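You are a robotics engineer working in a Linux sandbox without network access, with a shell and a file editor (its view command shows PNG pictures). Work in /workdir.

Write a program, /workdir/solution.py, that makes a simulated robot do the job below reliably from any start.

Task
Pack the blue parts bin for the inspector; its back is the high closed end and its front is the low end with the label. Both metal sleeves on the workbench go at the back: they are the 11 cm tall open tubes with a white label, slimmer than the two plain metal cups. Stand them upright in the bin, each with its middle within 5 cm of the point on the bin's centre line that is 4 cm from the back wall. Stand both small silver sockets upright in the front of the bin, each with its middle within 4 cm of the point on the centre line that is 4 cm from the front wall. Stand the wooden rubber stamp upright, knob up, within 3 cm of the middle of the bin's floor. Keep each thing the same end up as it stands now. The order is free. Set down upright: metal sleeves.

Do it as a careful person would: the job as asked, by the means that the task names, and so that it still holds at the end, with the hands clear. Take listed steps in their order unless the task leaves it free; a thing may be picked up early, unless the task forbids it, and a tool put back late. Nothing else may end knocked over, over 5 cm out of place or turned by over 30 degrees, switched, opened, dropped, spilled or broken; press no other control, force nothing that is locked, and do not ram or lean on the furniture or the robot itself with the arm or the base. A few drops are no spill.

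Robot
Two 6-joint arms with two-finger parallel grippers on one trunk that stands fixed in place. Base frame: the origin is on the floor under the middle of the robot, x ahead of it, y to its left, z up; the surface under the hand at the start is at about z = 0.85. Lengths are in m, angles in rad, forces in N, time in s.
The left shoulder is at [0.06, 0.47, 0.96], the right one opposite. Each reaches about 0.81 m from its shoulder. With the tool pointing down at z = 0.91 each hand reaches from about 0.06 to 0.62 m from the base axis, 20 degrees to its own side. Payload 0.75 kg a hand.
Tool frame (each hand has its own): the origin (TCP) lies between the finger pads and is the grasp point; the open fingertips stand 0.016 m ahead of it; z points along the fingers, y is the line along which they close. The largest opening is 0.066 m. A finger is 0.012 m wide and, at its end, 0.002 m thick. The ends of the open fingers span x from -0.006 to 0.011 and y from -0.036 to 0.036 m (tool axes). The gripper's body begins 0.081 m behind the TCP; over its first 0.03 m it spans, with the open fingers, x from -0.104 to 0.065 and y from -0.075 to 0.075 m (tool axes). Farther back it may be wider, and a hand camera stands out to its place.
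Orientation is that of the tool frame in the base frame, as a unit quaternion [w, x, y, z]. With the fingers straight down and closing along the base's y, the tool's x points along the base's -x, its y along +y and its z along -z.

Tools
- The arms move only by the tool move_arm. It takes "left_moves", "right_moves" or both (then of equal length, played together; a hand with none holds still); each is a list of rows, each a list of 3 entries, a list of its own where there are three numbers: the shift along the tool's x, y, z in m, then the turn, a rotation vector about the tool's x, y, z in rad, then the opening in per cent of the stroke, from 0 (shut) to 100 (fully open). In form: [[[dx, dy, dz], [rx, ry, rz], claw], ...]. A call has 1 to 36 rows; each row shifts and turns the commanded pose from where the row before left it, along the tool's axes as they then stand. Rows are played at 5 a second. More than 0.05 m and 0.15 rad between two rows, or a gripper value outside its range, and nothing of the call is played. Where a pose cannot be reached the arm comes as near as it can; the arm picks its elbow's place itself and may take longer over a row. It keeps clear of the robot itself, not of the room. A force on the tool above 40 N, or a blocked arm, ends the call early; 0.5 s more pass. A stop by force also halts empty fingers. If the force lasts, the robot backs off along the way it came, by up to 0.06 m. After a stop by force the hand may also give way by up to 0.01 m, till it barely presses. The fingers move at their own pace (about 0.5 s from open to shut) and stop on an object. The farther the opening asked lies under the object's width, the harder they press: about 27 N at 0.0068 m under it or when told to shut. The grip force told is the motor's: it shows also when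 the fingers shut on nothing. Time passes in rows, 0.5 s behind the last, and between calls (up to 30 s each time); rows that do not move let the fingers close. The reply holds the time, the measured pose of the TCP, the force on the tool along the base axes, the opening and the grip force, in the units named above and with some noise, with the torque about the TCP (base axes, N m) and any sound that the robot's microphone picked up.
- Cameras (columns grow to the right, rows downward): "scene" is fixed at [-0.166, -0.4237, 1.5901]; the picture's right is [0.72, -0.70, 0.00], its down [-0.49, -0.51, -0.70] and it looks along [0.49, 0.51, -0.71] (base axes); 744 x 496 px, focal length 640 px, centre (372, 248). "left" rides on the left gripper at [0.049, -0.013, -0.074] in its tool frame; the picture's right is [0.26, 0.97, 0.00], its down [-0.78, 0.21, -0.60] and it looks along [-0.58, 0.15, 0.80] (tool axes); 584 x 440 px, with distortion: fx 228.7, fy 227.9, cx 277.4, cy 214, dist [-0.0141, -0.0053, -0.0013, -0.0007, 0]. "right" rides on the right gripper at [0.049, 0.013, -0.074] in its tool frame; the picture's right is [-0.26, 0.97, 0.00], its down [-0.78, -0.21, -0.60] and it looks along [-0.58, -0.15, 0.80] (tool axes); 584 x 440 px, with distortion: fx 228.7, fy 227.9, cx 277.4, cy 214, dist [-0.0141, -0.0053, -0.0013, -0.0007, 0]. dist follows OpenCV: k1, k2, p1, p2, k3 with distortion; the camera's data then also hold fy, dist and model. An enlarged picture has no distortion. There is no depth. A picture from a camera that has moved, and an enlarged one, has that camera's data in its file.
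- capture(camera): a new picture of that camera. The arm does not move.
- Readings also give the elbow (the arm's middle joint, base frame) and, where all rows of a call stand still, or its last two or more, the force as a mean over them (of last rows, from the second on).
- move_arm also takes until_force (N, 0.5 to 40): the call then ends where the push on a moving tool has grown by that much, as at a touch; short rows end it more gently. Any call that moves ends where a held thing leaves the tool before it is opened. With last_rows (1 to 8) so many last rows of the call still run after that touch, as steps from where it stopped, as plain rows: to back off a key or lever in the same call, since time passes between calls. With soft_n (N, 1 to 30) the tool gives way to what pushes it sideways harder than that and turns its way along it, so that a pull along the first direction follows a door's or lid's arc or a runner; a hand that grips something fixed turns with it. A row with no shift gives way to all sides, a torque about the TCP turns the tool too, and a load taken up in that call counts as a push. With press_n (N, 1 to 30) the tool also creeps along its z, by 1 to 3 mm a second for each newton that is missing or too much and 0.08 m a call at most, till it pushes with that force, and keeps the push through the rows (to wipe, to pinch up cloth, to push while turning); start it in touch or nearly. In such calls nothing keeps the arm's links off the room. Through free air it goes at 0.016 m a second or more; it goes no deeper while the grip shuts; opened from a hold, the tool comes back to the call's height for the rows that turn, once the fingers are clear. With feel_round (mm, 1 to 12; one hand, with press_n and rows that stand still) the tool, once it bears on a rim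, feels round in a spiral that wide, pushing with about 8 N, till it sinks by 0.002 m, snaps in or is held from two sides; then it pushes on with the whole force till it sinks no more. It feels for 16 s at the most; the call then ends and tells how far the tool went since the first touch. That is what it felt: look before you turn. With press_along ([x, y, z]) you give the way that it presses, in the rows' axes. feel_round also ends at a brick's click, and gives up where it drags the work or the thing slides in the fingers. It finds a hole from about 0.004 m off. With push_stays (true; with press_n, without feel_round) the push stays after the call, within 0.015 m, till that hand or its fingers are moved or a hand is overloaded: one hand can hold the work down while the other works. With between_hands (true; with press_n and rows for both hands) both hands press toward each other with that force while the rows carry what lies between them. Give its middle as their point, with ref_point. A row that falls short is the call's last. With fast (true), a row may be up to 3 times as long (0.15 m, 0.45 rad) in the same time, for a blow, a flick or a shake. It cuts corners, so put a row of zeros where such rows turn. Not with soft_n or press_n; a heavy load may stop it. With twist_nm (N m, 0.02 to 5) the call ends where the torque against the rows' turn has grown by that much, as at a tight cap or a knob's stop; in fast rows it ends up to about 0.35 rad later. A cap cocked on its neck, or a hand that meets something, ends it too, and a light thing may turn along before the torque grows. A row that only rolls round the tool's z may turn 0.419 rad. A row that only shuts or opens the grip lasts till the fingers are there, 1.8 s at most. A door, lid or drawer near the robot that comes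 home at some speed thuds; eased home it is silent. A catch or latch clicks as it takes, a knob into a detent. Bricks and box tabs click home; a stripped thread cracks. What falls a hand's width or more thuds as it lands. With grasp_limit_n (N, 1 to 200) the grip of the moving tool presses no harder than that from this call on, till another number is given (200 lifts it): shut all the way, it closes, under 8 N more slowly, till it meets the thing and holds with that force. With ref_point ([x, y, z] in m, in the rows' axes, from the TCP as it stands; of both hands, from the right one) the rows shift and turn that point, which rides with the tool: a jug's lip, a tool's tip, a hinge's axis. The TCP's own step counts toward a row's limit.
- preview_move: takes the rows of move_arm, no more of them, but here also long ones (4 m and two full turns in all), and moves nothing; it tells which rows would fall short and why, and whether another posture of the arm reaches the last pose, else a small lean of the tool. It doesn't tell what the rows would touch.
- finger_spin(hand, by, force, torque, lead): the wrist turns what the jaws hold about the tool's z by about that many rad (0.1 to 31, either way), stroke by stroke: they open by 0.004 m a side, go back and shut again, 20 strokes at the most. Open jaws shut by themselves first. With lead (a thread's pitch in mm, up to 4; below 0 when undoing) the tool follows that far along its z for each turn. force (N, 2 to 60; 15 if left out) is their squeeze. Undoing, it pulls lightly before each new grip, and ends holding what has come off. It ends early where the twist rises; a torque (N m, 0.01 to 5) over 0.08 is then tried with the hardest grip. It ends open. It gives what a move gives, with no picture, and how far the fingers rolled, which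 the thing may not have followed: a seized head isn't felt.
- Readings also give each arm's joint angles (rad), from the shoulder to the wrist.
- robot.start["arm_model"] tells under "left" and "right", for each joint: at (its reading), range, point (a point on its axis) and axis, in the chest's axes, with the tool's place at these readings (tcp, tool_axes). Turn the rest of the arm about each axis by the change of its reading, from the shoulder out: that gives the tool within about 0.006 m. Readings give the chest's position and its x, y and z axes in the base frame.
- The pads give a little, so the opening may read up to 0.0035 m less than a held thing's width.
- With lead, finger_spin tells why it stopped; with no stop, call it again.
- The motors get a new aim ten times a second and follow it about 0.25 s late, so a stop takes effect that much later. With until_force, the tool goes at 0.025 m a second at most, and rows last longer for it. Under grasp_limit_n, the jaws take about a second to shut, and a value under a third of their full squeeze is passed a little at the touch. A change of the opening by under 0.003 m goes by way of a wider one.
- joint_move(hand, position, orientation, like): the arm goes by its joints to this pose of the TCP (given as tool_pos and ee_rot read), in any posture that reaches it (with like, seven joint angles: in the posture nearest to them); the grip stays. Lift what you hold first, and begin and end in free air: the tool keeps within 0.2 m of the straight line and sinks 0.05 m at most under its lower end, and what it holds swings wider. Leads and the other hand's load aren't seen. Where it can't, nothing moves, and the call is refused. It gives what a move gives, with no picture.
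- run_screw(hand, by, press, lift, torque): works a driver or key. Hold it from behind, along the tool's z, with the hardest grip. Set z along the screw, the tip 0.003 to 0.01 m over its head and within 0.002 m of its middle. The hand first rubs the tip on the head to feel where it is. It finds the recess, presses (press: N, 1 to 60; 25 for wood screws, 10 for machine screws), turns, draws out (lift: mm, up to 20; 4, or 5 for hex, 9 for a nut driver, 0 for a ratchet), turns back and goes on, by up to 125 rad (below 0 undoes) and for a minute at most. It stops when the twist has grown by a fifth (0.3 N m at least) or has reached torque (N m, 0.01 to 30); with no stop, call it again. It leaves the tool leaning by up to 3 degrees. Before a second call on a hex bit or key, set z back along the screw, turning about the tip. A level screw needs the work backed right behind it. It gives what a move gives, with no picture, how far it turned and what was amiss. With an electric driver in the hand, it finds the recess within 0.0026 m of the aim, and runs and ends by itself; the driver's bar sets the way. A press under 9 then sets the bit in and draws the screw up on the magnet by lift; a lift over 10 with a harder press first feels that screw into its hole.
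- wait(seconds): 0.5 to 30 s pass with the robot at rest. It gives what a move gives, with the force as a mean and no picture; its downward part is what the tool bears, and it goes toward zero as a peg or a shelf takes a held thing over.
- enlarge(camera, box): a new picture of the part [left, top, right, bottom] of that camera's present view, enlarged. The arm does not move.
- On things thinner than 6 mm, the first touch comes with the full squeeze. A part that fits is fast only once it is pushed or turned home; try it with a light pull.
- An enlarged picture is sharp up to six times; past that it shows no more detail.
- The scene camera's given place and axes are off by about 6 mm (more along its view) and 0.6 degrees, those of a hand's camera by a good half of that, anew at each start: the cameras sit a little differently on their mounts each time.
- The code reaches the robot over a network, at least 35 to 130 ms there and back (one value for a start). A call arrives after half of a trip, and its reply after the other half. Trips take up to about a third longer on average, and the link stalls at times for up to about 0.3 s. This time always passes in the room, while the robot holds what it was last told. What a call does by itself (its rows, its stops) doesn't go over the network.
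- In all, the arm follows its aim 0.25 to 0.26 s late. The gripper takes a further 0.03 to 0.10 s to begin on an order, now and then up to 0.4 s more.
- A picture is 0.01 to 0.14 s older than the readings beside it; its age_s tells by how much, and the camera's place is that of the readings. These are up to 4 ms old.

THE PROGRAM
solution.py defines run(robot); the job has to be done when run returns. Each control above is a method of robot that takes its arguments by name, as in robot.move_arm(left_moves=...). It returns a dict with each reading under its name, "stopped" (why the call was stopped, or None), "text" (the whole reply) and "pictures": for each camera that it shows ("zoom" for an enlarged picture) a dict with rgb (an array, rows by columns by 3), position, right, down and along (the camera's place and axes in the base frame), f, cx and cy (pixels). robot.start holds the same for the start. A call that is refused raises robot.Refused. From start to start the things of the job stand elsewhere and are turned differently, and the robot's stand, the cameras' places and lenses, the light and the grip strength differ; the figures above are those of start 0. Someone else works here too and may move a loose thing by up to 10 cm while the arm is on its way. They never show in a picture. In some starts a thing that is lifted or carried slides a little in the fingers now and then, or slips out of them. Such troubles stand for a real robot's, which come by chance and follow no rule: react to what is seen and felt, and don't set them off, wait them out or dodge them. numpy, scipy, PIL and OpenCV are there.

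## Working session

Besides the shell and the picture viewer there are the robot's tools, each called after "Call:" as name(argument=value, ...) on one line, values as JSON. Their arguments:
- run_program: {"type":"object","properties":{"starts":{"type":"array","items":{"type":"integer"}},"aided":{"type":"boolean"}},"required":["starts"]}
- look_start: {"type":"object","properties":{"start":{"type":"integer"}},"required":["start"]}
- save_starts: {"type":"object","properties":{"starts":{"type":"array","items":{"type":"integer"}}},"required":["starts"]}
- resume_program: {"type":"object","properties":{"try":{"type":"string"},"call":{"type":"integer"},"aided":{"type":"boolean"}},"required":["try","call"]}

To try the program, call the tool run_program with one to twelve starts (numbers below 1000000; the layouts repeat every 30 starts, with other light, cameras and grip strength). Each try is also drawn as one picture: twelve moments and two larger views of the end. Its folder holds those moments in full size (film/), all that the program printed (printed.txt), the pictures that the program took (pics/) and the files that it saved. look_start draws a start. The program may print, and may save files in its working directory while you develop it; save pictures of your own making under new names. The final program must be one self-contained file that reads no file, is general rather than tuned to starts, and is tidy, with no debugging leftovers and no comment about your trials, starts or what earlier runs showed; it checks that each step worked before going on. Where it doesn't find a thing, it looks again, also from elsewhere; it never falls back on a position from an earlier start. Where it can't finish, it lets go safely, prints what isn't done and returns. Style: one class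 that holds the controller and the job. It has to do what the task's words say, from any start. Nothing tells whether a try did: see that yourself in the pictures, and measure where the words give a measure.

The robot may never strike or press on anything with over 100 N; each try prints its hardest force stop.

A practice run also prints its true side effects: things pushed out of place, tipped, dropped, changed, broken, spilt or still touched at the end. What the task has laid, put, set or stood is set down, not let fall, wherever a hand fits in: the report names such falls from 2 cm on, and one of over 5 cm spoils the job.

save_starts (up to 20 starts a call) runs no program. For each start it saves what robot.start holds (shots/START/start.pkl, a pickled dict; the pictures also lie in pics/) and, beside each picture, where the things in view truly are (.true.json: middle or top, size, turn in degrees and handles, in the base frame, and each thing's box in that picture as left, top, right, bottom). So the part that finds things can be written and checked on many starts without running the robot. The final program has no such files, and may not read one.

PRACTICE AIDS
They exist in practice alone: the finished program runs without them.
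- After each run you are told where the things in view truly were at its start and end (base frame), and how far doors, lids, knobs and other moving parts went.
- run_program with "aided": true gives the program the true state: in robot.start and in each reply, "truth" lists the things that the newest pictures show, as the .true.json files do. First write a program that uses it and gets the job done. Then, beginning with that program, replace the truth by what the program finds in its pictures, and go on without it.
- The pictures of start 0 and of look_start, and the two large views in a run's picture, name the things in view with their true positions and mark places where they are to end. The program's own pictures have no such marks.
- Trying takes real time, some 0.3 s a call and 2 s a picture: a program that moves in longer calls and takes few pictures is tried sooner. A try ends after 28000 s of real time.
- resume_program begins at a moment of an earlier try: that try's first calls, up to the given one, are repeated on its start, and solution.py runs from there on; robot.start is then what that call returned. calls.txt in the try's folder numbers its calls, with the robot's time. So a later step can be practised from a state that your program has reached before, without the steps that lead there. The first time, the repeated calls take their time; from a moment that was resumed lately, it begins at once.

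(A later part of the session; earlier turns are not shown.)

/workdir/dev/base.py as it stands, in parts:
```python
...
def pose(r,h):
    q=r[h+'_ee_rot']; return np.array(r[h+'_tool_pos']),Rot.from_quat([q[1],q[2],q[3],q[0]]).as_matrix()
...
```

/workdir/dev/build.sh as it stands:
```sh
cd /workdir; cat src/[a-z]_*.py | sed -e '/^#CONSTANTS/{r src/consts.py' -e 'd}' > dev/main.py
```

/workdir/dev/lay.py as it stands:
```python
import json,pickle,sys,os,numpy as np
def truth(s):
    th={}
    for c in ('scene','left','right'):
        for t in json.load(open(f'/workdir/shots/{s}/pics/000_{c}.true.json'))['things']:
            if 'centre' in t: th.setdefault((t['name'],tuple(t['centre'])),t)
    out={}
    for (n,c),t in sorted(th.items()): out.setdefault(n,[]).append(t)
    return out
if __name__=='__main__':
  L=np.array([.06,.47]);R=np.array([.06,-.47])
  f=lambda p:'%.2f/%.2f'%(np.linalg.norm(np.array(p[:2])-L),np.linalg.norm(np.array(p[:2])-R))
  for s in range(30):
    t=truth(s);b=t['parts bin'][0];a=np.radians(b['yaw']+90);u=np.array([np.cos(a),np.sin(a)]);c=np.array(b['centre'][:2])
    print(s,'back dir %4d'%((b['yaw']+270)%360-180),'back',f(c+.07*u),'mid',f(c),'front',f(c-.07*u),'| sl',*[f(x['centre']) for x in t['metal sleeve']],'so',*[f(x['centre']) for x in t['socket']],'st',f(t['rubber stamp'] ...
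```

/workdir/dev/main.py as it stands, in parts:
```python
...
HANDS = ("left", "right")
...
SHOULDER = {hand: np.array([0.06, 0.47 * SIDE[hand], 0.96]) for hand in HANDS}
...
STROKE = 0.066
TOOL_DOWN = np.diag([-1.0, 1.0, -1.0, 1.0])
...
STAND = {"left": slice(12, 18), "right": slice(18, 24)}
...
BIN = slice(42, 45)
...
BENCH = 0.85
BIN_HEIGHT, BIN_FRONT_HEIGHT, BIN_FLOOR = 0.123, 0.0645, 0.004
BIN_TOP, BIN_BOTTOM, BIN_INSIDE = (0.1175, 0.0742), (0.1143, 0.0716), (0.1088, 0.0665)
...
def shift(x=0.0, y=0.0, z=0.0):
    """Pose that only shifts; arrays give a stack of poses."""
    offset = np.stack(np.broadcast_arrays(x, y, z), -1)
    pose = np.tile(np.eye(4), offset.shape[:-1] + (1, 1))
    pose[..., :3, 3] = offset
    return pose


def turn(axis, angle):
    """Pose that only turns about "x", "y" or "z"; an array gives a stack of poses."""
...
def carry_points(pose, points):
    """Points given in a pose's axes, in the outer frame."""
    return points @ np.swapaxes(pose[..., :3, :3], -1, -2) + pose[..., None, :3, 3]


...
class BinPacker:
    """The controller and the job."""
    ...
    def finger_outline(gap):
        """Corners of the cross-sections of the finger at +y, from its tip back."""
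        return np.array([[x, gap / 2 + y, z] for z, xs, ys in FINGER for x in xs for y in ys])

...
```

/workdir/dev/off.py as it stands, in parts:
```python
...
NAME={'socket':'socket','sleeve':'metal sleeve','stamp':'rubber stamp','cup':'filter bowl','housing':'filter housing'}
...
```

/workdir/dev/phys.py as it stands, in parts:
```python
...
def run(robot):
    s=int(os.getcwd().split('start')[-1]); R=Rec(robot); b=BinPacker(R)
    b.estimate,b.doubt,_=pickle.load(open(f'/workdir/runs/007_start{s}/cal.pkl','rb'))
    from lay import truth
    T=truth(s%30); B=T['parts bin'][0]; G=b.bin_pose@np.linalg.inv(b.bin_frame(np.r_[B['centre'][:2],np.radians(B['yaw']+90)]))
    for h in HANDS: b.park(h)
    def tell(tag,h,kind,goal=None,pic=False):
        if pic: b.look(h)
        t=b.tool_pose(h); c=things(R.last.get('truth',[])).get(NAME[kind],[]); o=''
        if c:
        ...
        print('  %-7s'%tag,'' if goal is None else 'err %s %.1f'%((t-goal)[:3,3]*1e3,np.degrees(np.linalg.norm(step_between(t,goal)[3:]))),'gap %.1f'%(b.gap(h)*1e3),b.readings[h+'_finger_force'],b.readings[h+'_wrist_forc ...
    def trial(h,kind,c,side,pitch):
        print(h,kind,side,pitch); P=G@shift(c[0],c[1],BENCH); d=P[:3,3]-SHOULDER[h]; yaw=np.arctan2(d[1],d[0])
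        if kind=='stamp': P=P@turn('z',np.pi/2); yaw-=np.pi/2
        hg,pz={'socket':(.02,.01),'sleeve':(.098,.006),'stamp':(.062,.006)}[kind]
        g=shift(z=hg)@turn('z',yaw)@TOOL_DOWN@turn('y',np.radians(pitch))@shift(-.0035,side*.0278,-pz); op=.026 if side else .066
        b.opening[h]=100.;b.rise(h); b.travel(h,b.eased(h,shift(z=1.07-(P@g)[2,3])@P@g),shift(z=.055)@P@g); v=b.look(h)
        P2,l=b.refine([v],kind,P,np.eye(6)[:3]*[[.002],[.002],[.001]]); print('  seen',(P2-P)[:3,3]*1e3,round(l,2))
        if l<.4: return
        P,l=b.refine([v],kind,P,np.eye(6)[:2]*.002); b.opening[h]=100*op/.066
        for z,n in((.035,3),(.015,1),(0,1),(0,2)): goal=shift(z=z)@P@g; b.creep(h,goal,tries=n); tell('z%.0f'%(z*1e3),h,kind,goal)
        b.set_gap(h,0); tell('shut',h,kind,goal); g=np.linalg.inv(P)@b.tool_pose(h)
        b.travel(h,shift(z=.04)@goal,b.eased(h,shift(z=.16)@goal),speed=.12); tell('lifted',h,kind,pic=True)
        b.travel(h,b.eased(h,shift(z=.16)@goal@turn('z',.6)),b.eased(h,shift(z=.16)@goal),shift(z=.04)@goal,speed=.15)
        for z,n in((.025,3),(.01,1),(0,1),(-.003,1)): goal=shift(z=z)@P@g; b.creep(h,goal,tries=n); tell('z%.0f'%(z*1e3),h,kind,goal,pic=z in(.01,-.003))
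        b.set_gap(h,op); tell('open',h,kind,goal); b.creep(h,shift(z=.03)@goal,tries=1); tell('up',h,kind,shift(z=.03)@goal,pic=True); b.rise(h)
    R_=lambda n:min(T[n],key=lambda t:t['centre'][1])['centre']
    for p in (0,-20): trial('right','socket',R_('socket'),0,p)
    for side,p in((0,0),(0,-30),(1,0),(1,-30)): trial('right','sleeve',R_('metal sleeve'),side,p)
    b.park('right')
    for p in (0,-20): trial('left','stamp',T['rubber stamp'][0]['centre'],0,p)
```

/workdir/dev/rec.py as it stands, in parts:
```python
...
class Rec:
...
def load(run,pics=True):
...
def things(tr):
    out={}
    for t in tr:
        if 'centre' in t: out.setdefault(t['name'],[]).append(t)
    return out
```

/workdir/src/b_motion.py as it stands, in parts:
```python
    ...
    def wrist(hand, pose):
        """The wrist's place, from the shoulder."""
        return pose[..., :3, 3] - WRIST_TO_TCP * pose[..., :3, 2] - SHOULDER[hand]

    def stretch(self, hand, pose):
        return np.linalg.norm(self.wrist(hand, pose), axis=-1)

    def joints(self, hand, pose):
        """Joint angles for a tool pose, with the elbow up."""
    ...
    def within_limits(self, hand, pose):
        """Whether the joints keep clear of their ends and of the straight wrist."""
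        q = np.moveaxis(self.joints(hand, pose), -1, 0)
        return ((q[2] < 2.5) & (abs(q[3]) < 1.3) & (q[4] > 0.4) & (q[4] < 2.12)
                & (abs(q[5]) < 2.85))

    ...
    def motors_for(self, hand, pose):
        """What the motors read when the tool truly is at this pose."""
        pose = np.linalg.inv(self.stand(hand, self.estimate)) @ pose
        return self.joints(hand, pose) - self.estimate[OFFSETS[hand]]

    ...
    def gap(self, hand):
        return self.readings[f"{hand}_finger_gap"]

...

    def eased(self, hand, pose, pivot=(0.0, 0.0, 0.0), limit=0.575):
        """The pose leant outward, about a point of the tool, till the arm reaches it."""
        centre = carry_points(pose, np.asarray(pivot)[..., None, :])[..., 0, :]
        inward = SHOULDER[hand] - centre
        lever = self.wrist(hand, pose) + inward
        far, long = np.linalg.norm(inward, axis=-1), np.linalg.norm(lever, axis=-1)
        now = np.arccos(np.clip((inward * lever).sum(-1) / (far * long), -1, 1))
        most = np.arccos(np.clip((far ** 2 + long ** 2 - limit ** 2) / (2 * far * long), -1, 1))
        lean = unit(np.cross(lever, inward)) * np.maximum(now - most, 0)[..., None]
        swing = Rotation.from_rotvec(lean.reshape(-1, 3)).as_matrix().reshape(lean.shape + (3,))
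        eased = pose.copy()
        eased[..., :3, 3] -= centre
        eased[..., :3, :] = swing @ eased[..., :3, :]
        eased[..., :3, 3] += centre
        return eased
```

View /workdir/dev/a.jpg

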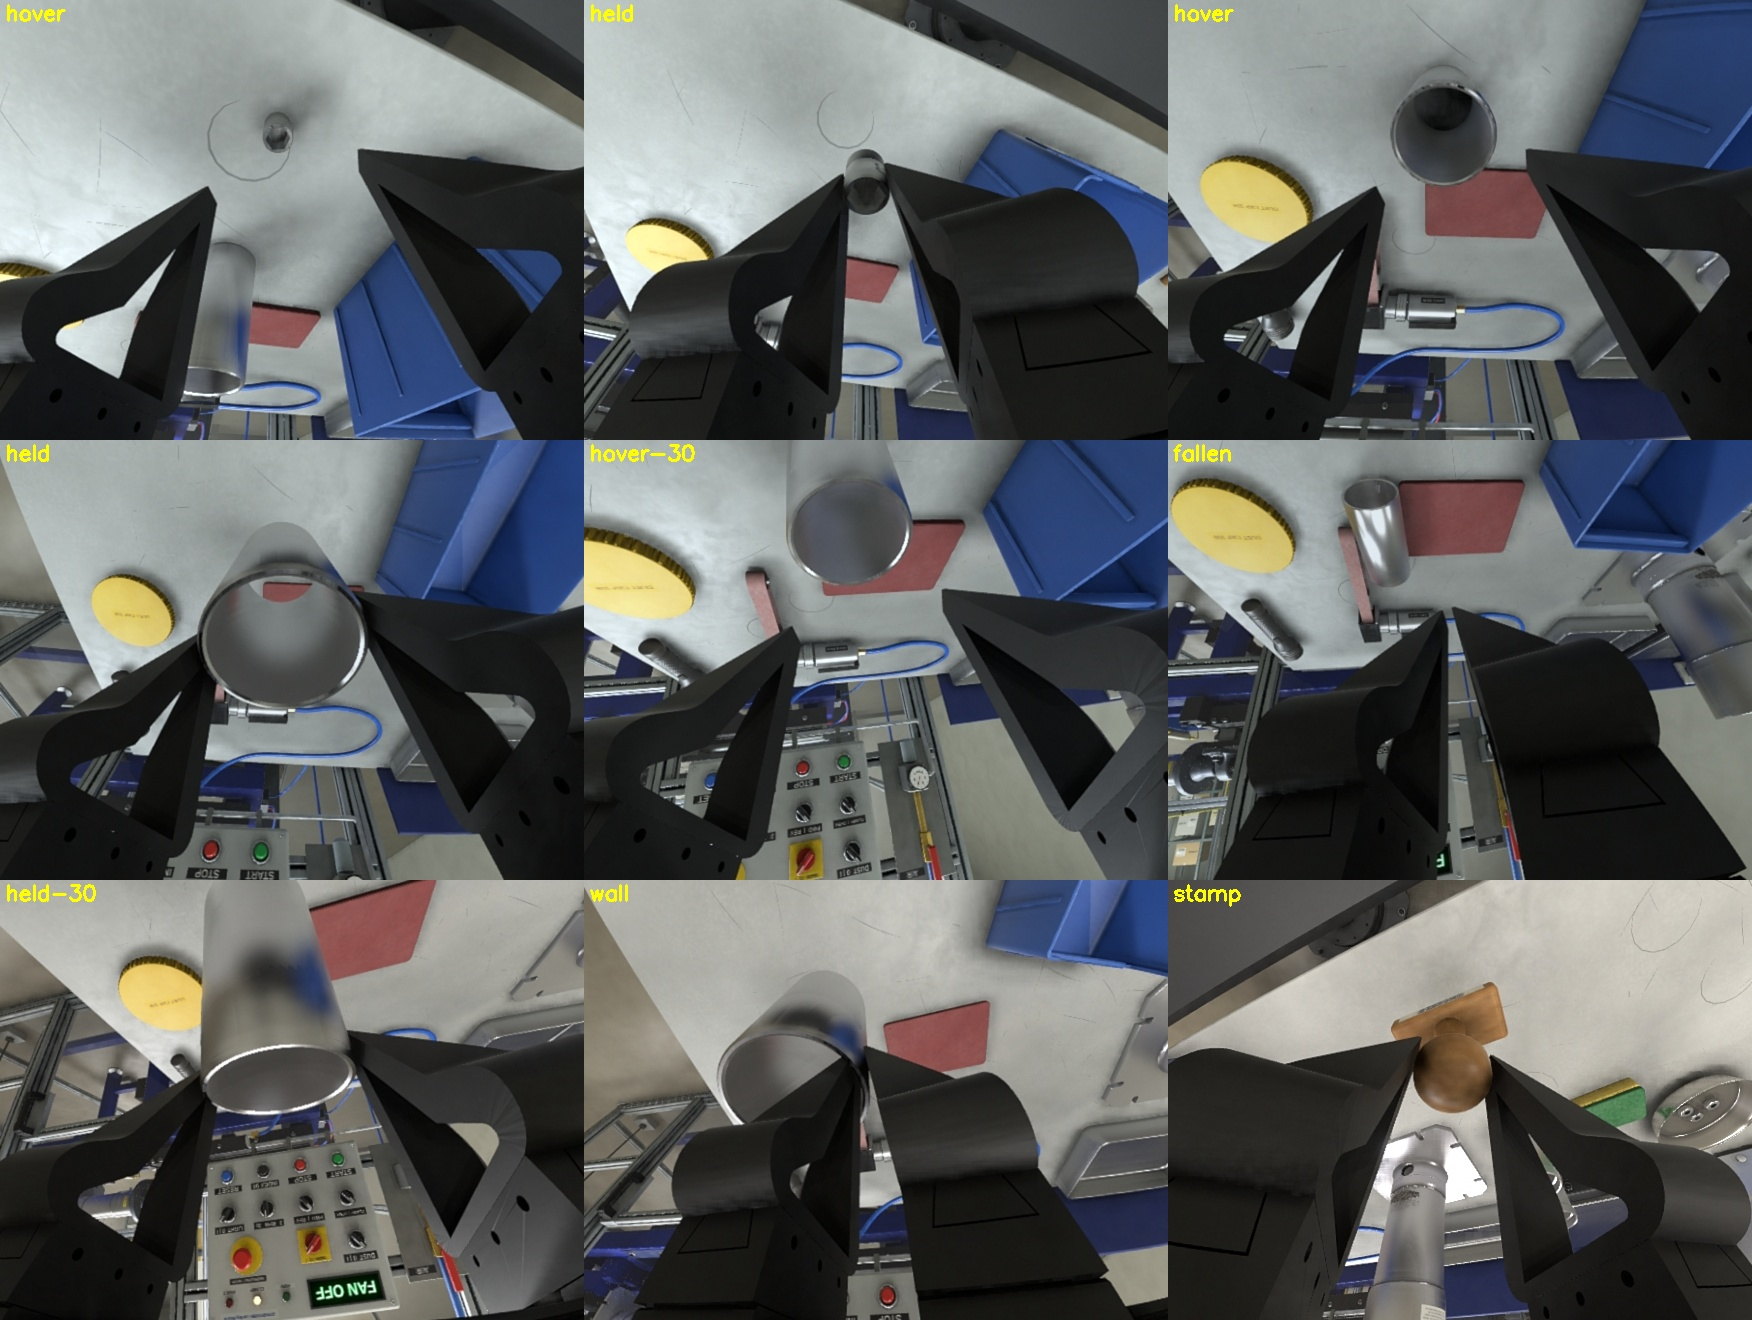

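```bash
cd /workdir && python - <<'E'
s=open('dev/phys.py').read()
s=s.replace("def trial(h,kind,c,side,pitch):\n        print(h,kind,side,pitch);","def trial(h,kind,c,side,pitch,dep=.098):\n        print(h,kind,side,pitch,dep);").replace("'sleeve':(.098,.006)","'sleeve':(dep,.006)")
s=s.replace("    R_=lambda","        return (np.linalg.inv(G)@P)[:3,3]\n    R_=lambda").replace("R=Rec(robot);","sys.stdout=open('log.txt','w',1); R=Rec(robot);").replace("pic=z in(.01,-.003)","pic=z==.01")
s=s[:s.index("    for p in (0,-20): trial('right','socket'")]+'''    c=R_('metal sleeve')
    for p,d in((-30,.088),(-40,.088),(0,.088),(-30,.088),(-30,.098),(-40,.098),(-30,.098),(0,.098)):
        if c is not None: c=trial('right','sleeve',c,0,p,d)
'''
open('dev/phys.py','w').write(s)
E
```

```text
(no output)
```

Call:
run_program(starts=[34,36,37,47,51,59], aided=true)

```text
start 34: the program ran to its end; ended at 8 s after 5 calls; force stops 0; side effects: none; picture: runs/009_start34/film.png
truly, at the start (base frame, m): socket middle [0.264, -0.001, 0.864], turned -12.0 degrees; parts bin top [0.37, -0.1, 0.854], turned -90.0 degrees; socket middle [0.284, -0.315, 0.864], turned -127.0 degrees; rubber stamp middle [0.365, 0.315, 0.889], turned -90.0 degrees; metal sleeve middle [0.388, 0.065, 0.905], turned 88.0 degrees; metal sleeve middle [0.434, -0.32, 0.905], turned 83.0 degrees; parts bin middle [0.37, -0.1, 0.912], turned -90.0 degrees; filter housing middle [0.605, 0.165, 0.995], turned -86.0 degrees; scouring pad middle [0.545, -0.255, 0.855]; filter bowl middle [0.54, 0.375, 0.91], turned -90.0 degrees
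truly, at the end (base frame, m): socket middle [0.264, -0.001, 0.864], turned -12.0 degrees; parts bin top [0.37, -0.1, 0.854], turned -90.0 degrees; socket middle [0.284, -0.315, 0.864], turned -127.0 degrees; rubber stamp middle [0.365, 0.315, 0.889], turned -90.0 degrees; metal sleeve middle [0.388, 0.065, 0.905], turned 88.0 degrees; metal sleeve middle [0.379, -0.288, 0.905], turned 83.0 degrees; scouring pad middle [0.545, -0.255, 0.855]; parts bin middle [0.37, -0.1, 0.912], turned -90.0 degrees; dust cap middle [0.57, -0.53, 0.858], turned -90.0 degrees; belt sander middle [0.669, -0.332, 0.868], turned -90.0 degrees; sander trigger middle [0.751, -0.293, 0.902], turned to -0.0 degrees (shut 0.0, open 6.0); filter bowl middle [0.54, 0.375, 0.91], turned -90.0 degrees; sponge middle [0.54, 0.52, 0.866]
truly, parts that move: sander trigger turns from 0 (shut) to 6 (open) degrees: -0 at the start, -0 to -0 on the way, -0 at the end

start 36: the program ran to its end; ended at 198 s after 165 calls; force stops 0; side effects: none; picture: runs/009_start36/film.png
truly, at the start (base frame, m): socket middle [0.313, -0.021, 0.864], turned 109.0 degrees; parts bin top [0.42, -0.15, 0.854], turned -90.0 degrees; socket middle [0.319, -0.441, 0.864], turned -61.0 degrees; rubber stamp middle [0.32, 0.111, 0.889], turned -90.0 degrees; metal sleeve middle [0.416, -0.001, 0.905], turned -14.0 degrees; metal sleeve middle [0.374, -0.364, 0.905], turned 172.0 degrees; parts bin middle [0.42, -0.15, 0.912], turned -90.0 degrees; filter housing middle [0.655, 0.115, 0.995], turned -86.0 degrees; scouring pad middle [0.595, -0.305, 0.855]
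truly, at the end (base frame, m): socket middle [0.313, -0.021, 0.864], turned 109.0 degrees; parts bin top [0.42, -0.15, 0.854], turned -90.0 degrees; socket middle [0.319, -0.441, 0.864], turned -61.0 degrees; rubber stamp middle [0.32, 0.111, 0.889], turned -90.0 degrees; metal sleeve middle [0.416, -0.001, 0.905], turned -14.0 degrees; metal sleeve middle [0.385, -0.361, 0.905], turned 173.0 degrees; parts bin middle [0.42, -0.15, 0.912], turned -90.0 degrees; scouring pad middle [0.595, -0.305, 0.855]; dust cap middle [0.62, -0.58, 0.858], turned -90.0 degrees; sponge middle [0.59, 0.47, 0.866]; belt sander middle [0.719, -0.382, 0.868], turned -90.0 degrees; sander trigger middle [0.801, -0.343, 0.902], turned to -0.0 degrees (shut 0.0, open 6.0); filter bowl middle [0.59, 0.325, 0.91], turned -90.0 degrees
truly, parts that move: sander trigger turns from 0 (shut) to 6 (open) degrees: -0 at the start, -0 to -0 on the way, -0 at the end

start 37: the program ran to its end; ended at 199 s after 181 calls; force stops 0; side effects: none; picture: runs/009_start37/film.png
truly, at the start (base frame, m): socket middle [0.272, 0.126, 0.864], turned -1.0 degrees; parts bin top [0.323, -0.046, 0.854], turned 10.0 degrees; socket middle [0.263, -0.23, 0.864], turned 126.0 degrees; rubber stamp middle [0.306, 0.349, 0.889], turned -90.0 degrees; metal sleeve middle [0.366, 0.133, 0.905], turned -99.0 degrees; metal sleeve middle [0.358, -0.229, 0.905], turned 176.0 degrees; parts bin middle [0.323, -0.046, 0.912], turned 10.0 degrees; scouring pad middle [0.545, -0.205, 0.855]; filter housing middle [0.605, 0.215, 0.995], turned -86.0 degrees; filter bowl middle [0.54, 0.425, 0.91], turned -90.0 degrees
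truly, at the end (base frame, m): socket middle [0.272, 0.126, 0.864], turned -1.0 degrees; parts bin top [0.323, -0.046, 0.854], turned 10.0 degrees; socket middle [0.263, -0.23, 0.864], turned 126.0 degrees; rubber stamp middle [0.306, 0.349, 0.889], turned -90.0 degrees; metal sleeve middle [0.366, 0.133, 0.905], turned -99.0 degrees; metal sleeve middle [0.385, -0.212, 0.905], turned 168.0 degrees; parts bin middle [0.323, -0.046, 0.912], turned 10.0 degrees; scouring pad middle [0.545, -0.205, 0.855]; filter bowl middle [0.54, 0.425, 0.91], turned -90.0 degrees; dust cap middle [0.57, -0.48, 0.858], turned -90.0 degrees; sponge middle [0.54, 0.57, 0.866]; belt sander middle [0.669, -0.282, 0.868], turned -90.0 degrees; sander trigger middle [0.751, -0.243, 0.902], turned to -0.0 degrees (shut 0.0, open 6.0)
truly, parts that move: sander trigger turns from 0 (shut) to 6 (open) degrees: -0 at the start, -0 to -0 on the way, -0 at the end

start 47: the program ran to its end; ended at 9 s after 6 calls; force stops 0; side effects: none; picture: runs/009_start47/film.png
truly, at the start (base frame, m): socket middle [0.339, 0.131, 0.864], turned -46.0 degrees; parts bin top [0.404, -0.07, 0.854], turned -4.0 degrees; socket middle [0.356, -0.348, 0.864], turned -84.0 degrees; rubber stamp middle [0.342, 0.22, 0.889], turned -90.0 degrees; metal sleeve middle [0.485, 0.218, 0.905], turned 172.0 degrees; metal sleeve middle [0.394, -0.236, 0.905], turned -94.0 degrees; parts bin middle [0.404, -0.07, 0.912], turned -4.0 degrees; scouring pad middle [0.595, -0.205, 0.855]; filter housing middle [0.655, 0.215, 0.995], turned -86.0 degrees; dust cap middle [0.62, -0.48, 0.858], turned -90.0 degrees; filter bowl middle [0.59, 0.425, 0.91], turned -90.0 degrees
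truly, at the end (base frame, m): socket middle [0.339, 0.131, 0.864], turned -46.0 degrees; parts bin top [0.404, -0.07, 0.854], turned -4.0 degrees; socket middle [0.356, -0.348, 0.864], turned -84.0 degrees; rubber stamp middle [0.342, 0.22, 0.889], turned -90.0 degrees; metal sleeve middle [0.485, 0.218, 0.905], turned 172.0 degrees; metal sleeve middle [0.364, -0.237, 0.905], turned -94.0 degrees; parts bin middle [0.404, -0.07, 0.912], turned -4.0 degrees; scouring pad middle [0.595, -0.205, 0.855]; dust cap middle [0.62, -0.48, 0.858], turned -90.0 degrees; filter bowl middle [0.59, 0.425, 0.91], turned -90.0 degrees; belt sander middle [0.719, -0.282, 0.868], turned -90.0 degrees; sander trigger middle [0.801, -0.243, 0.902], turned to -0.0 degrees (shut 0.0, open 6.0); sponge middle [0.59, 0.57, 0.866]
truly, parts that move: sander trigger turns from 0 (shut) to 6 (open) degrees: -0 at the start, -0 to -0 on the way, -0 at the end

start 51: the program ran to its end; ended at 55 s after 44 calls; force stops 0; side effects: sleeve tipped; sleeve was dropped, not set down; picture: runs/009_start51/film.png
truly, at the start (base frame, m): socket middle [0.261, -0.016, 0.864], turned -55.0 degrees; parts bin top [0.331, -0.151, 0.854], turned 76.0 degrees; socket middle [0.262, -0.335, 0.864], turned -148.0 degrees; rubber stamp middle [0.28, 0.304, 0.889], turned -90.0 degrees; metal sleeve middle [0.429, -0.002, 0.905], turned 178.0 degrees; metal sleeve middle [0.433, -0.432, 0.905], turned -7.0 degrees; parts bin middle [0.331, -0.151, 0.912], turned 76.0 degrees; scouring pad middle [0.545, -0.305, 0.855]; filter housing middle [0.605, 0.115, 0.995], turned -86.0 degrees; dust cap middle [0.57, -0.58, 0.858], turned -90.0 degrees; filter bowl middle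 [0.54, 0.325, 0.91], turned -90.0 degrees
truly, at the end (base frame, m): socket middle [0.261, -0.016, 0.864], turned -55.0 degrees; parts bin top [0.331, -0.151, 0.854], turned 76.0 degrees; socket middle [0.262, -0.335, 0.864], turned -148.0 degrees; rubber stamp middle [0.28, 0.304, 0.889], turned -90.0 degrees; metal sleeve middle [0.429, -0.002, 0.905], turned 178.0 degrees; metal sleeve middle [0.374, -0.318, 0.88], turned 163.0 degrees; scouring pad middle [0.545, -0.305, 0.855]; dust cap middle [0.57, -0.58, 0.858], turned -90.0 degrees; belt sander middle [0.669, -0.382, 0.868], turned -90.0 degrees; parts bin middle [0.331, -0.151, 0.912], turned 76.0 degrees; sander trigger middle [0.751, -0.343, 0.902], turned to -0.0 degrees (shut 0.0, open 6.0); sponge middle [0.54, 0.47, 0.866]; filter bowl middle [0.54, 0.325, 0.91], turned -90.0 degrees; torch middle [0.78, -0.635, 0.872], turned 0.0 degrees; steel parts dish middle [0.6, 0.61, 0.871], turned -90.0 degrees
truly, parts that move: sander trigger turns from 0 (shut) to 6 (open) degrees: -0 at the start, -0 to -0 on the way, -0 at the end

start 59: the program ran to its end; ended at 206 s after 182 calls; force stops 0; side effects: sleeve tipped; sleeve was dropped, not set down; picture: runs/009_start59/film.png
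truly, at the start (base frame, m): socket middle [0.269, 0.181, 0.864], turned -64.0 degrees; parts bin top [0.333, 0.003, 0.854], turned 73.0 degrees; socket middle [0.281, -0.276, 0.864], turned 120.0 degrees; rubber stamp middle [0.45, 0.271, 0.889], turned -90.0 degrees; metal sleeve middle [0.358, 0.159, 0.905], turned 81.0 degrees; metal sleeve middle [0.468, -0.281, 0.905], turned 179.0 degrees; parts bin middle [0.333, 0.003, 0.912], turned 73.0 degrees; filter housing middle [0.605, 0.265, 0.995], turned -86.0 degrees; scouring pad middle [0.545, -0.155, 0.855]; filter bowl middle [0.54, 0.475, 0.91], turned -90.0 degrees
truly, at the end (base frame, m): socket middle [0.269, 0.181, 0.864], turned -64.0 degrees; parts bin top [0.333, 0.003, 0.854], turned 73.0 degrees; socket middle [0.281, -0.276, 0.864], turned 120.0 degrees; rubber stamp middle [0.45, 0.271, 0.889], turned -90.0 degrees; metal sleeve middle [0.358, 0.159, 0.905], turned 81.0 degrees; metal sleeve middle [0.431, -0.197, 0.88], turned -147.0 degrees; scouring pad middle [0.545, -0.155, 0.855]; dust cap middle [0.57, -0.43, 0.858], turned -90.0 degrees; belt sander middle [0.669, -0.232, 0.868], turned -90.0 degrees; sander trigger middle [0.751, -0.193, 0.902], turned to -0.0 degrees (shut 0.0, open 6.0); parts bin middle [0.333, 0.003, 0.912], turned 73.0 degrees; filter bowl middle [0.54, 0.475, 0.91], turned -90.0 degrees; sponge middle [0.54, 0.62, 0.866]; torch middle [0.78, -0.485, 0.872], turned 0.0 degrees
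truly, parts that move: sander trigger turns from 0 (shut) to 6 (open) degrees: -0 at the start, -0 to -0 on the way, -0 at the end
```

```bash
cd /workdir && for s in 34 36 37 47 51 59; do echo "== $s"; cat runs/009_start$s/log.txt | grep -E '^right|shut|lifted|z10|!!' | sed -E 's/ \[[-0-9., ]*,[-0-9., ]*\]//; s/err \[[^]]*\] [0-9.]*//; s/yaw.*//; s/ +/ /g; s/ z [0-9-]*//; s/(lifted|z10) gap.*tilt/\1 tilt/' | tr '\n' '|' | sed 's/|right sleeve 0/\n/g'; echo; done
```

```text
== 34
right sleeve 0 -30 0.088|
== 36
right sleeve 0 -30 0.088| shut gap 58.0 33.3 rel [25.6 0.3 35. ] tilt 0 | lifted tilt 2 | z10 tilt 0 
 -40 0.088| shut gap 58.0 33.3 rel [19.7 0.2 31.5] tilt 0 | lifted tilt 1 | z10 tilt 1 
 0 0.088| shut gap 58.0 33.0 rel [ 1.3 0.1 38.5] tilt 0 | lifted tilt 1 | z10 tilt 0 
 -30 0.088| shut gap 58.0 33.0 rel [19.6 0.8 32.8] tilt 1 | lifted tilt 1 | z10 tilt 1 
 -30 0.098| shut gap 58.3 32.4 rel [25.6 0.7 42.7] tilt 0 | lifted tilt 2 | z10 tilt 1 
 -40 0.098| shut gap 57.9 33.0 rel [30. 0.7 39.3] tilt 0 | lifted tilt 1 | z10 tilt 0 
 -30 0.098| shut gap 58.0 33.0 rel [23.9 0.2 42.2] tilt 0 | lifted tilt 1 | z10 tilt 0 
 0 0.098| shut gap 58.2 33.0 rel [ 4.3 -0. 48.4] tilt 0 | lifted tilt 1 | z10 tilt 0 |
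== 37
right sleeve 0 -30 0.088| shut gap 59.2 33.0 rel [18.7 -0.5 33.4] tilt 0 | lifted tilt 1 | z10 tilt 1 
 -40 0.088| shut gap 58.6 32.7 rel [25.5 -0.7 29.7] tilt 0 | lifted tilt 1 | z10 tilt 1 
 0 0.088| shut gap 58.5 32.8 rel [ 4.2 -1.3 38.1] tilt 0 | lifted tilt 1 | z10 tilt 1 
 -30 0.088| shut gap 58.1 33.0 rel [15.5 -1.1 31.9] tilt 0 | lifted tilt 1 | z10 tilt 1 
 -30 0.098| shut gap 58.2 33.3 rel [23.5 -0.4 43.2] tilt 0 | lifted tilt 1 | z10 tilt 2 | !! call 103 t 118.8 None ["right hand out of reach, approached as far as the arm can: row 1 (row 1: the arm can't take that pose from this posture; short by 0.0 m and 0.052 rad)"]
 -40 0.098| shut gap 58.0 32.4 rel [34.1 0.1 39.7] tilt 1 | lifted tilt 4 | z10 tilt 2 
 -30 0.098| shut gap 58.4 33.2 rel [27.4 -1.6 42.7] tilt 1 | lifted tilt 3 | z10 tilt 3 
 0 0.098| shut gap 58.0 32.5 rel [ 3. -0.6 43.1] tilt 0 | lifted tilt 2 | z10 tilt 2 |
== 47
right sleeve 0 -30 0.088|
== 51
right sleeve 0 -30 0.088| shut gap 59.4 26.6 rel [19.5 -1.7 33.3] tilt 0 | lifted tilt 1 | z10 tilt 0 
 -40 0.088| shut gap 59.3 26.4 rel [24.2 -1.1 30.9] tilt 0 | !! call 31 t 39.8 stopped in row 8 (right hand): the held thing left the tool; the commanded pose is now the measured one ['heard: thud', 'stopped in row 8 (right hand): the held thing left the tool; the commanded pose is now the measured one']| lifted tilt 90 | z10 tilt 90 
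 0 0.088|
== 59
right sleeve 0 -30 0.088| shut gap 58.1 33.6 rel [17.3 0.2 35.5] tilt 0 | lifted tilt 1 | z10 tilt 2 
 -40 0.088| shut gap 58.4 33.0 rel [23.4 0.2 33.5] tilt 0 | lifted tilt 2 | z10 tilt 0 
 0 0.088| shut gap 58.1 33.0 rel [ 1.7 -0.5 39.1] tilt 0 | lifted tilt 1 | z10 tilt 1 
 -30 0.088| shut gap 58.5 32.8 rel [14.6 0.6 34.1] tilt 0 | lifted tilt 1 | z10 tilt 1 
 -30 0.098| shut gap 58.2 33.5 rel [23. -0.4 42.7] tilt 1 | lifted tilt 1 | z10 tilt 2 
 -40 0.098| shut gap 58.0 32.9 rel [29.3 -0.3 41.2] tilt 0 | lifted tilt 2 | z10 tilt 0 
 -30 0.098| shut gap 58.0 33.3 rel [24.2 -0.3 43.5] tilt 0 | lifted tilt 2 | z10 tilt 2 
 0 0.098| shut gap 57.8 33.0 rel [ 0.1 -0.2 47.1] tilt 0 | !! call 169 t 192.2 stopped in row 8 (right hand): the held thing left the tool; the commanded pose is now the measured one ['stopped in row 8 (right hand): the held thing left the tool; the commanded pose is now the measured one']| lifted tilt 90 | z10 tilt 90 |
```

```bash
cd /workdir && cat > src/consts.py <<'E'
BIN_MOUTH, BIN_LIP, BIN_POST = (0.113, 0.0705), 0.009, 0.009

# The gripper, in tool axes. A finger's sections: z, its x range, its y range beyond the gap.
FINGER = ((0.0165, (-0.003, 0.01), (-0.001, 0.003)),
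          (-0.025, (-0.017, 0.018), (0.002, 0.021)),
          (-0.05, (-0.03, 0.028), (0.005, 0.027)),
          (-0.069, (-0.02, 0.02), (0.005, 0.027)))
# The corners of an open finger's silhouette in the hand camera.
FINGER_CORNERS = np.array([[-0.0158, 0.0364, -0.025], [-0.0014, 0.0325, 0.0162],
                           [0.0089, 0.0326, 0.0162], [0.0163, 0.0535, -0.025]])
PAD_X = 0.0037
# The body's parts: a half width along y, and a profile in x and z.
BODY = ((0.075, ((-0.038, -0.095), (-0.02, -0.069), (0.02, -0.069), (0.03, -0.095))),
        (0.022, ((-0.042, -0.085), (-0.043, -0.113), (-0.06, -0.113), (-0.106, -0.094),
                 (-0.118, -0.115), (-0.08, -0.14))),
        (0.026, ((0.044, -0.072), (0.056, -0.069), (0.066, -0.08), (0.064, -0.11))),
        (0.04, ((-0.045, -0.14), (-0.04, -0.24))),
        (0.04, ((0.035, -0.12), (0.04, -0.24))))

# The things: radius and height. A thing's frame has its origin in its foot and z along it.
SIZE = {"socket": (0.009, 0.028), "sleeve": (0.0293, 0.11), "stamp": (0.015, 0.078),
        "cup": (0.036, 0.12), "housing": (0.055, 0.29)}
STAMP_BASE = (0.031, 0.016, 0.018)
KNOB_HEIGHT = 0.062

# Where they are to stand: a point on the bin's centre line and the distance allowed from it.
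GOAL = {"socket": (-0.0705, 0.04), "stamp": (0.0, 0.03), "sleeve": (0.0705, 0.05)}
SLEEVE_SLOTS = ((0.047, 0.034), (0.047, -0.034))

# How they are held: the height on the thing, that point's z in the tool, the gap around it.
GRIP = {"socket": (0.021, 0.0105, 0.033), "stamp": (0.061, 0.006, 0.048),
        "sleeve": (0.096, 0.006, STROKE)}
HEADINGS = np.radians(np.arange(0, 360, 15))
PITCHES = np.radians([-55, -45, -35, -27, -20, -14, -9, -4, 0, 5, 12, 22, 35, 45, 55])
CARRY = BENCH + 0.165  # the height of a carried thing's foot
E
cat > src/e_plan.py <<'E'

    # -------------------------------------------------------------------- planning

    def hand_points(self, gap):
        """Points all over the gripper, in tool axes."""
        def along(corners, spacing):
            corners = np.asarray(corners)
            counts = np.linalg.norm(np.diff(corners, axis=0), axis=1) // spacing + 1
            return np.concatenate([np.linspace(first, last, int(count), endpoint=False) for
                                   first, last, count in zip(corners, corners[1:], counts)]
                                  + [corners[-1:]])

        finger = np.concatenate([along(self.finger_outline(gap)[i::4], 0.011) for i in range(4)])
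        body = [(x, y, z) for half, profile in BODY for x, z in along(profile, 0.02)
                for y in np.linspace(-half, half, int(half / 0.01) + 2)]
        return np.concatenate([finger, finger * [1, -1, 1], body])

    def in_bin(self, pose):
        place = (np.linalg.inv(self.bin_pose) @ pose)[:2, 3]
        return bool((abs(place) < BIN_TOP).all())

    def obstacles(self, moved, place):
        """What may be in the way of a thing at a place, as prisms with rounded corners.

        Each is a frame, two half lengths of its core, a radius around that and a height.
        The bin's walls are thickened on the side away from the place.
        """
        length, width = BIN_MOUTH
        if self.in_bin(place):
            prisms = [(shift(length), BIN_LIP, width, 0, BIN_HEIGHT),
                      (shift(-length - 0.008), 0.009, width, 0, BIN_FRONT_HEIGHT)]
            for side in (-1, 1):
                prisms += [(shift(y=side * (width + 0.009)), length, 0.009, 0, BIN_HEIGHT),
                           (shift(-length - 0.004, side * width), 0.004, BIN_POST, 0, BIN_HEIGHT)]
        else:
            prisms = [(np.eye(4), *BIN_TOP, 0.002, BIN_HEIGHT)]
        prisms = [(self.bin_pose @ shift(z=0.002) @ frame, *size) for frame, *size in prisms]
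        for thing in self.things:
            if thing is not moved:
                prisms += self.prisms(thing.kind, thing.pose)
        return prisms

    @staticmethod
    def prisms(kind, pose):
        radius, height = SIZE[kind]
        prisms = [(pose, 0, 0, radius + (0 if kind in GOAL else 0.01), height)]
        if kind == "stamp":
            prisms.append((pose, *STAMP_BASE[:2], 0, STAMP_BASE[2]))
        if kind == "housing":
            prisms.append((pose, 0, 0, 0.15, 0.008))
        return prisms

    @staticmethod
    def clearance(prisms, poses, points):
        """For each pose of a set of points, its least distance from the prisms (up to 5 cm)."""
        least = np.full(len(poses), 0.05)
        if len(poses) == 0:
            return least
        extent = np.linalg.norm(points, axis=1).max() + 0.05
        points = np.c_[points, np.ones(len(points))].T.astype(np.float32)
        for frame, length, width, radius, height in prisms:
            local = (np.linalg.inv(frame @ shift(z=height / 2)) @ poses).astype(np.float32)
            if (abs(local[:, :2, 3]) - (length, width)).max(1).min() > extent + radius:
                continue
            x, y, z = [abs(local[:, i] @ points) - half
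                       for i, half in enumerate((length, width, height / 2))]
            x, y, z = np.maximum(x, 0), np.maximum(y, 0), np.maximum(z, 0)
            level = np.maximum(np.sqrt(x * x + y * y) - radius, 0)
            least = np.minimum(least, np.sqrt((level * level + z * z).min(1)))
        return least

    @staticmethod
    def risk(clearance):
        """The cost of coming this close to something."""
        return np.where(clearance > 0.002, 0.008 / np.maximum(clearance, 0.002), np.inf) ** 2

    @staticmethod
    def grips(kind):
        """Tool poses in a thing's frame, by heading and pitch."""
        height, depth, _ = GRIP[kind]
        return (shift(z=height) @ turn("z", HEADINGS[:, None]) @ TOOL_DOWN @ turn("y", PITCHES)
                @ shift(-PAD_X, 0, -depth))

    def above(self, hand, place, grip, height):
        """The tool's pose with a thing held that high over a place, leaning if it must."""
        return self.eased(hand, shift(z=height) @ place @ grip, np.linalg.inv(grip)[..., :3, 3])

    def grip_costs(self, hand, thing, place):
        """By heading and pitch, the cost of taking up or setting down a thing at a place."""
        grips = self.grips(thing.kind).reshape(-1, 4, 4)
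        way = np.array([self.above(hand, place, grips, height) for height in (0, 0.06, 0.11, 0.165)])
        lean = np.arccos(np.clip((way[..., :3, 2] * (place @ grips)[:, :3, 2]).sum(-1), -1, 1))
        slant = np.arccos(np.clip(-way[0, :, 2, 2], -1, 1))
        possible = (self.within_limits(hand, way).all(0) & (lean[0] < 0.07) & (lean[-1] < 0.6)
                    & (slant < 1.0))
        costs = np.where(possible, 0, np.inf)
        costs += (lean[0] / 0.03) ** 2 + (lean[2] / 0.2) ** 2 + (slant / 0.7) ** 2
        costs += (np.maximum(self.stretch(hand, way[0]) - 0.55, 0) / 0.03) ** 2

        radius, height = SIZE[thing.kind]
        body = [(radius * np.cos(angle), radius * np.sin(angle), z)
                for angle in HEADINGS[::2] for z in np.linspace(0, height, 2 + int(height / 0.04))]
        prisms, points = self.obstacles(thing, place), self.hand_points(GRIP[thing.kind][2])
        heights = way[0, :, 2, :3] @ points.T + way[0, :, 2, 3:] - self.ground(place)
        room = (heights + np.where(points[:, 2] > 0, 0.004, -0.004)).min(1)
        for level, poses in enumerate(way[:3]):
            some = possible & (room > 0.002) & ((lean[level] > 0.01) | (level == 0))
            room[some] = np.minimum.reduce([
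                room[some], self.clearance(prisms, poses[some], points),
                self.clearance(prisms, poses[some] @ np.linalg.inv(grips[some]), np.array(body))])
        return (costs + self.risk(room)).reshape(len(HEADINGS), len(PITCHES))

    def ground(self, place):
        return BENCH + BIN_FLOOR * self.in_bin(place)

    def heading_costs(self, thing, place):
        """The cost of a thing's standing at a place, by how it is turned there."""
        if thing.kind != "stamp":
            return np.zeros(len(HEADINGS))
        prisms = self.obstacles(thing, place)
        for slot in self.slots("sleeve"):
            prisms += self.prisms("sleeve", slot)
        base = np.array(list(product(np.linspace(-1, 1, 7), (-1, 0, 1), (0.2,)))) * STAMP_BASE
        return self.risk(self.clearance(prisms, place @ turn("z", HEADINGS), base))

    def slots(self, kind):
        """Places in the bin for a kind of thing, well within what the job allows."""
        spots = np.array({"sleeve": SLEEVE_SLOTS,
                          "stamp": list(product((-0.016, -0.008), (-0.011, 0, 0.011))),
                          "socket": list(product((-0.075, -0.066, -0.056), np.arange(-4, 5) * 0.007))}[kind])
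        spots = spots[np.hypot(spots[:, 0] - GOAL[kind][0], spots[:, 1]) < GOAL[kind][1] - 0.008]
        return self.bin_pose @ shift(*spots.T, BIN_FLOOR)

    def slot_costs(self, thing, slots):
        """By hand: grip costs at the slots, with what each costs a like thing that is to follow."""
        costs = {hand: np.array([self.grip_costs(hand, thing, slot) for slot in slots])
                 for hand in HANDS}
        if any(other.kind == thing.kind and other is not thing and not self.is_packed(other)
               for other in self.things):
            spots = (np.linalg.inv(self.bin_pose) @ slots)[:, :2, 3]
            apart = np.linalg.norm((spots[:, None] - spots) / [0.045, 0.027], axis=2) > 1
            best = np.minimum(*costs.values()).min((1, 2))
            later = np.where(apart, np.minimum(best, 50), 50).min(1)
            costs = {hand: cost + (later - later.min())[:, None, None] for hand, cost in costs.items()}
        return costs

    def rests(self):
        """Places to stand a thing for a while: in the bin, and on the bench among the things."""
        grid = np.array(list(product(np.arange(0.15, 0.6, 0.03), np.arange(-0.48, 0.49, 0.03))))
        bench = [shift(x, y, BENCH) for x, y in grid
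                 if cv2.pointPolygonTest(self.work_area, (x, y), True) > -0.005]
        return ([place for place in bench if not self.in_bin(place)]
                + [self.bin_pose @ shift(x, y, BIN_FLOOR)
                   for x, y in product((-0.04, -0.01, 0.02), (-0.02, 0, 0.02))])

    def best_move(self, thing, picks, places, costs):
        """The cheapest way to take a thing to one of these places, given the grips' costs."""
        best = SimpleNamespace(cost=np.inf)
        turned = np.arange(len(HEADINGS))[:, None] - np.arange(len(HEADINGS))
        for hand, (number, place) in product(HANDS, enumerate(places)):
            total = costs[hand][number][:, None] + picks[hand]
            if total.min() < best.cost:
                total += self.heading_costs(thing, place)[turned, None]
                put, taken, pitch = np.unravel_index(total.argmin(), total.shape)
                if total.min() < best.cost:
                    best = SimpleNamespace(
                        cost=total.min(), hand=hand, grip=self.grips(thing.kind)[taken, pitch],
                        place=place @ turn("z", HEADINGS[put - taken]),
                        parts=(picks[hand][taken, pitch], costs[hand][number][put, pitch], np.degrees(PITCHES[pitch]), np.degrees(HEADINGS[put])))
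        return best

    def plan(self, thing):
        """A thing's next move: into its slot, or to a rest from which that is easier."""
        picks = {hand: self.grip_costs(hand, thing, thing.pose) for hand in HANDS}
        slots = self.slots(thing.kind)
        at_slots = self.slot_costs(thing, slots)
        direct = self.best_move(thing, picks, slots, at_slots)
        last = {hand: at_slots[hand].min((0, 1)) for hand in HANDS}
        if direct.cost < np.minimum(*picks.values()).min() + np.minimum(*last.values()).min() + REGRIP:
            return direct
        rests = self.rests()
        at_rests = {hand: np.array([self.grip_costs(hand, thing, rest) for rest in rests])
                    for hand in HANDS}
        onward = np.minimum(*[(at_rests[hand] + last[hand]).min((1, 2)) for hand in HANDS])
        relay = self.best_move(thing, picks, rests, {
            hand: at_rests[hand] + REGRIP + onward[:, None, None] for hand in HANDS})
        return min(direct, relay, key=lambda move: move.cost)

    def is_packed(self, thing):
        place = np.linalg.inv(self.bin_pose) @ thing.pose
        centre, allowed = GOAL[thing.kind]
        return place[2, 2] > 0.99 and np.hypot(place[0, 3] - centre, place[1, 3]) < allowed - 0.002
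E
echo 'REGRIP = 6.0  # the cost of setting a thing down on the way' >> src/consts.py
python - <<'E'
s=open('/workdir/src/b_motion.py').read()
s=s.replace("limit=0.575","limit=0.58").replace("q = np.moveaxis(self.joints(hand, pose), -1, 0)\n        return ((q[2]","q = np.moveaxis(self.motors_for(hand, pose), -1, 0)\n        return ((q[2]")
s=s.replace("        inward = SHOULDER[hand] - centre\n        lever = self.wrist(hand, pose) + inward","        inward = SHOULDER[hand] + self.estimate[STAND[hand]][:3] - centre\n        lever = self.wrist(hand, pose) + SHOULDER[hand] - centre")
open('/workdir/src/b_motion.py','w').write(s)
E
sh dev/build.sh
cat > dev/p1.py <<'E'
from off import *
from lay import truth
st=pickle.load(open('shots/0/start.pkl','rb'))
def world(s,seed=None):
    b=BinPacker(SimpleNamespace(start=st)); T=truth(s); B=T['parts bin'][0]; b.estimate[BIN]=[*B['centre'][:2],np.radians(B['yaw']+90)]
    b.things=[SimpleNamespace(kind=k,pose=shift(*t['centre'][:2],BENCH)@turn('z',np.pi/2)) for k,n in NAME.items() for t in T.get(n,[])]
    pts=[t.pose[:2,3] for t in b.things if t.kind in GOAL]+list(carry_points(b.bin_pose,np.array([[x*(BIN_TOP[0]-.03),y*(BIN_TOP[1]-.03),0] for x in(-1,1) for y in(-1,1)]))[:,:2])
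    b.work_area=cv2.convexHull(np.float32(pts)); return b
def one(s):
    b=world(s); t0=time.time(); o='%2d'%s
    for t in sorted([t for t in b.things if t.kind in GOAL],key=lambda t:(list(GOAL).index(t.kind),-t.pose[1,3])):
        o+=' |'+t.kind[:2]
        for k in range(3):
            m=b.plan(t)
            if m.cost==np.inf: o+=' FAIL'; break
            t.pose=m.place; q=(np.linalg.inv(b.bin_pose)@t.pose if b.in_bin(t.pose) else t.pose)[:2,3]*1e3
            o+=' %s %.0f+%.0f p%.0f'%(m.hand[0].upper(),*m.parts[:3])+('' if b.is_packed(t) else '(%.0f,%.0f)'%tuple(q))
            if b.is_packed(t): break
    return o+'  t%.0f'%(time.time()-t0)
if __name__=='__main__':
    from multiprocessing import Pool
    for o in Pool(2).imap(one,[int(a) for a in sys.argv[1:]] or range(30)): print(o)
E
time python dev/p1.py
```

```text
 0 |so L 0+4 p12 |so R 0+0 p-9 |st L 0+2 p22 |sl R 3+2 p-35 |sl R 0+2 p0  t1
 1 |so L 0+2 p-14 |so R 0+0 p-4 |st L 0+2 p22 |sl L 1+3 p-35 |sl R 0+2 p22  t1
 2 |so R 3+0 p-9 |so R 0+0 p-4 |st L 0+2 p22 |sl L 1+4 p35 |sl R 0+2 p0  t1
 3 |so L 0+8 p-9(300,60) R 1+0 p-9 |so R 0+0 p-4 |st R 2+1 p22 |sl R 2+2 p-27 |sl R 0+2 p0  t2
 4 |so L 1+8 p-20(270,30) R 1+0 p-9 |so R 0+0 p-4 |st L 0+3 p22 |sl R 1+2 p-27 |sl R 0+1 p0  t2
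 5 |so R 0+0 p-9 |so R 0+0 p-4 |st L 0+6 p0(270,30) R 0+0 p5 |sl R 1+2 p-35 |sl R 0+1 p0  t2
 6 |so R 1+1 p-14 |so R 0+0 p-4 |st R 2+1 p22 |sl R 1+2 p22 |sl R 0+1 p0  t1
 7 |so L 1+12 p-14(20,-20) R 1+0 p-4 |so R 0+0 p-9 |st L 0+1 p-14 |sl L 0+2 p0 |sl R 0+2 p22  t2
 8 |so L 0+2 p-14 |so R 0+0 p-4 |st L 0+1 p12 |sl L 1+3 p35 |sl R 0+2 p22  t1
 9 |so R 2+0 p-4 |so R 0+0 p-9 |st L 0+2 p22 |sl L 1+3 p35 |sl R 0+1 p0  t1
10 |so R 1+1 p-14 |so R 0+0 p-4 |st L 0+3 p22 |sl L 1+3 p-35 |sl R 0+2 p12  t1
11 |so R 0+0 p-9 |so R 0+0 p-4 |st L 0+8 p0(300,60) R 1+0 p12 |sl L 0+8 p0(300,90) R 1+2 p-27 |sl R 0+1 p0  t3
12 |so L 3+9 p35(270,60) R 1+1 p-14 |so R 0+0 p0 |st L 0+3 p22 |sl R 1+2 p22 |sl R 0+1 p0  t2
13 |so L 0+9 p-14(300,90) R 2+1 p-14 |so R 0+0 p-4 |st L 0+2 p22 |sl L 4+2 p35 |sl R 0+1 p0  t2
14 |so R 4+1 p-14 |so R 0+0 p-4 |st L 0+5 p-20 |sl L 0+8 p0(270,90) R 1+2 p22 |sl R 0+1 p0  t2
15 |so R 2+1 p-9 |so R 0+1 p5 |st L 0+4 p22 |sl L 1+8 p0(270,60) R 0+2 p-20 |sl R 0+1 p0  t2
16 |so L 0+1 p0 |so R 0+0 p-9 |st L 0+0 p12 |sl L 1+2 p35 |sl R 0+2 p12  t1
17 |so R 3+9 p45(360,-300) R 0+1 p-9 |so R 0+1 p-9 |st R 3+8 p55(360,-330) R 0+0 p0 |sl FAIL |sl R 0+3 p-4  t3
18 |so L 1+19 p12(20,-0) R 1+0 p0 |so R 0+0 p-9 |st L 0+3 p22 |sl L 1+3 p35 |sl R 0+2 p12  t2
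19 |so R 0+0 p-4 |so R 0+0 p-9 |st L 0+3 p22 |sl R 2+2 p-35 |sl R 0+1 p0  t1
20 |so R 2+1 p-14 |so R 0+0 p-4 |st L 0+7 p-4(300,30) R 0+1 p5 |sl R 1+2 p-35 |sl R 0+1 p0  t2
21 |so R 1+1 p-14 |so R 0+0 p-4 |st L 0+6 p0(270,30) R 0+0 p5 |sl R 1+2 p22 |sl R 0+1 p0  t2
22 |so R 1+1 p-14 |so R 0+0 p-9 |st L 0+7 p0(300,60) R 1+0 p12 |sl R 2+2 p-27 |sl R 0+1 p0  t2
23 |so L 2+3 p-9 |so R 0+0 p-9 |st L 0+1 p12 |sl L 1+2 p35 |sl R 0+2 p0  t1
24 |so R 3+1 p-14 |so R 0+0 p-4 |st L 0+3 p22 |sl R 1+2 p22 |sl R 0+1 p0  t1
25 |so R 1+0 p0 |so R 0+1 p-4 |st R 0+1 p22 |sl R 1+2 p-35 |sl R 0+1 p0  t1
26 |so R 0+0 p-9 |so R 0+1 p-14 |st L 0+6 p5(330,0) R 0+0 p5 |sl R 1+2 p-27 |sl R 0+1 p0  t2
27 |so R 1+8 p35(390,-300) R 0+0 p-4 |so R 0+0 p-9 |st L 0+9 p-9(300,60) R 2+1 p22 |sl L 1+5 p35 |sl R 0+2 p0  t3
28 |so R 2+0 p-4 |so R 0+0 p-9 |st L 1+3 p22 |sl R 2+2 p-35 |sl R 0+1 p0  t1
29 |so L 0+2 p-14 |so R 0+1 p5 |st FAIL |sl L 0+2 p0 |sl R 0+2 p0  t3
real	0m28.528s
user	0m49.580s
sys	0m4.256s
```

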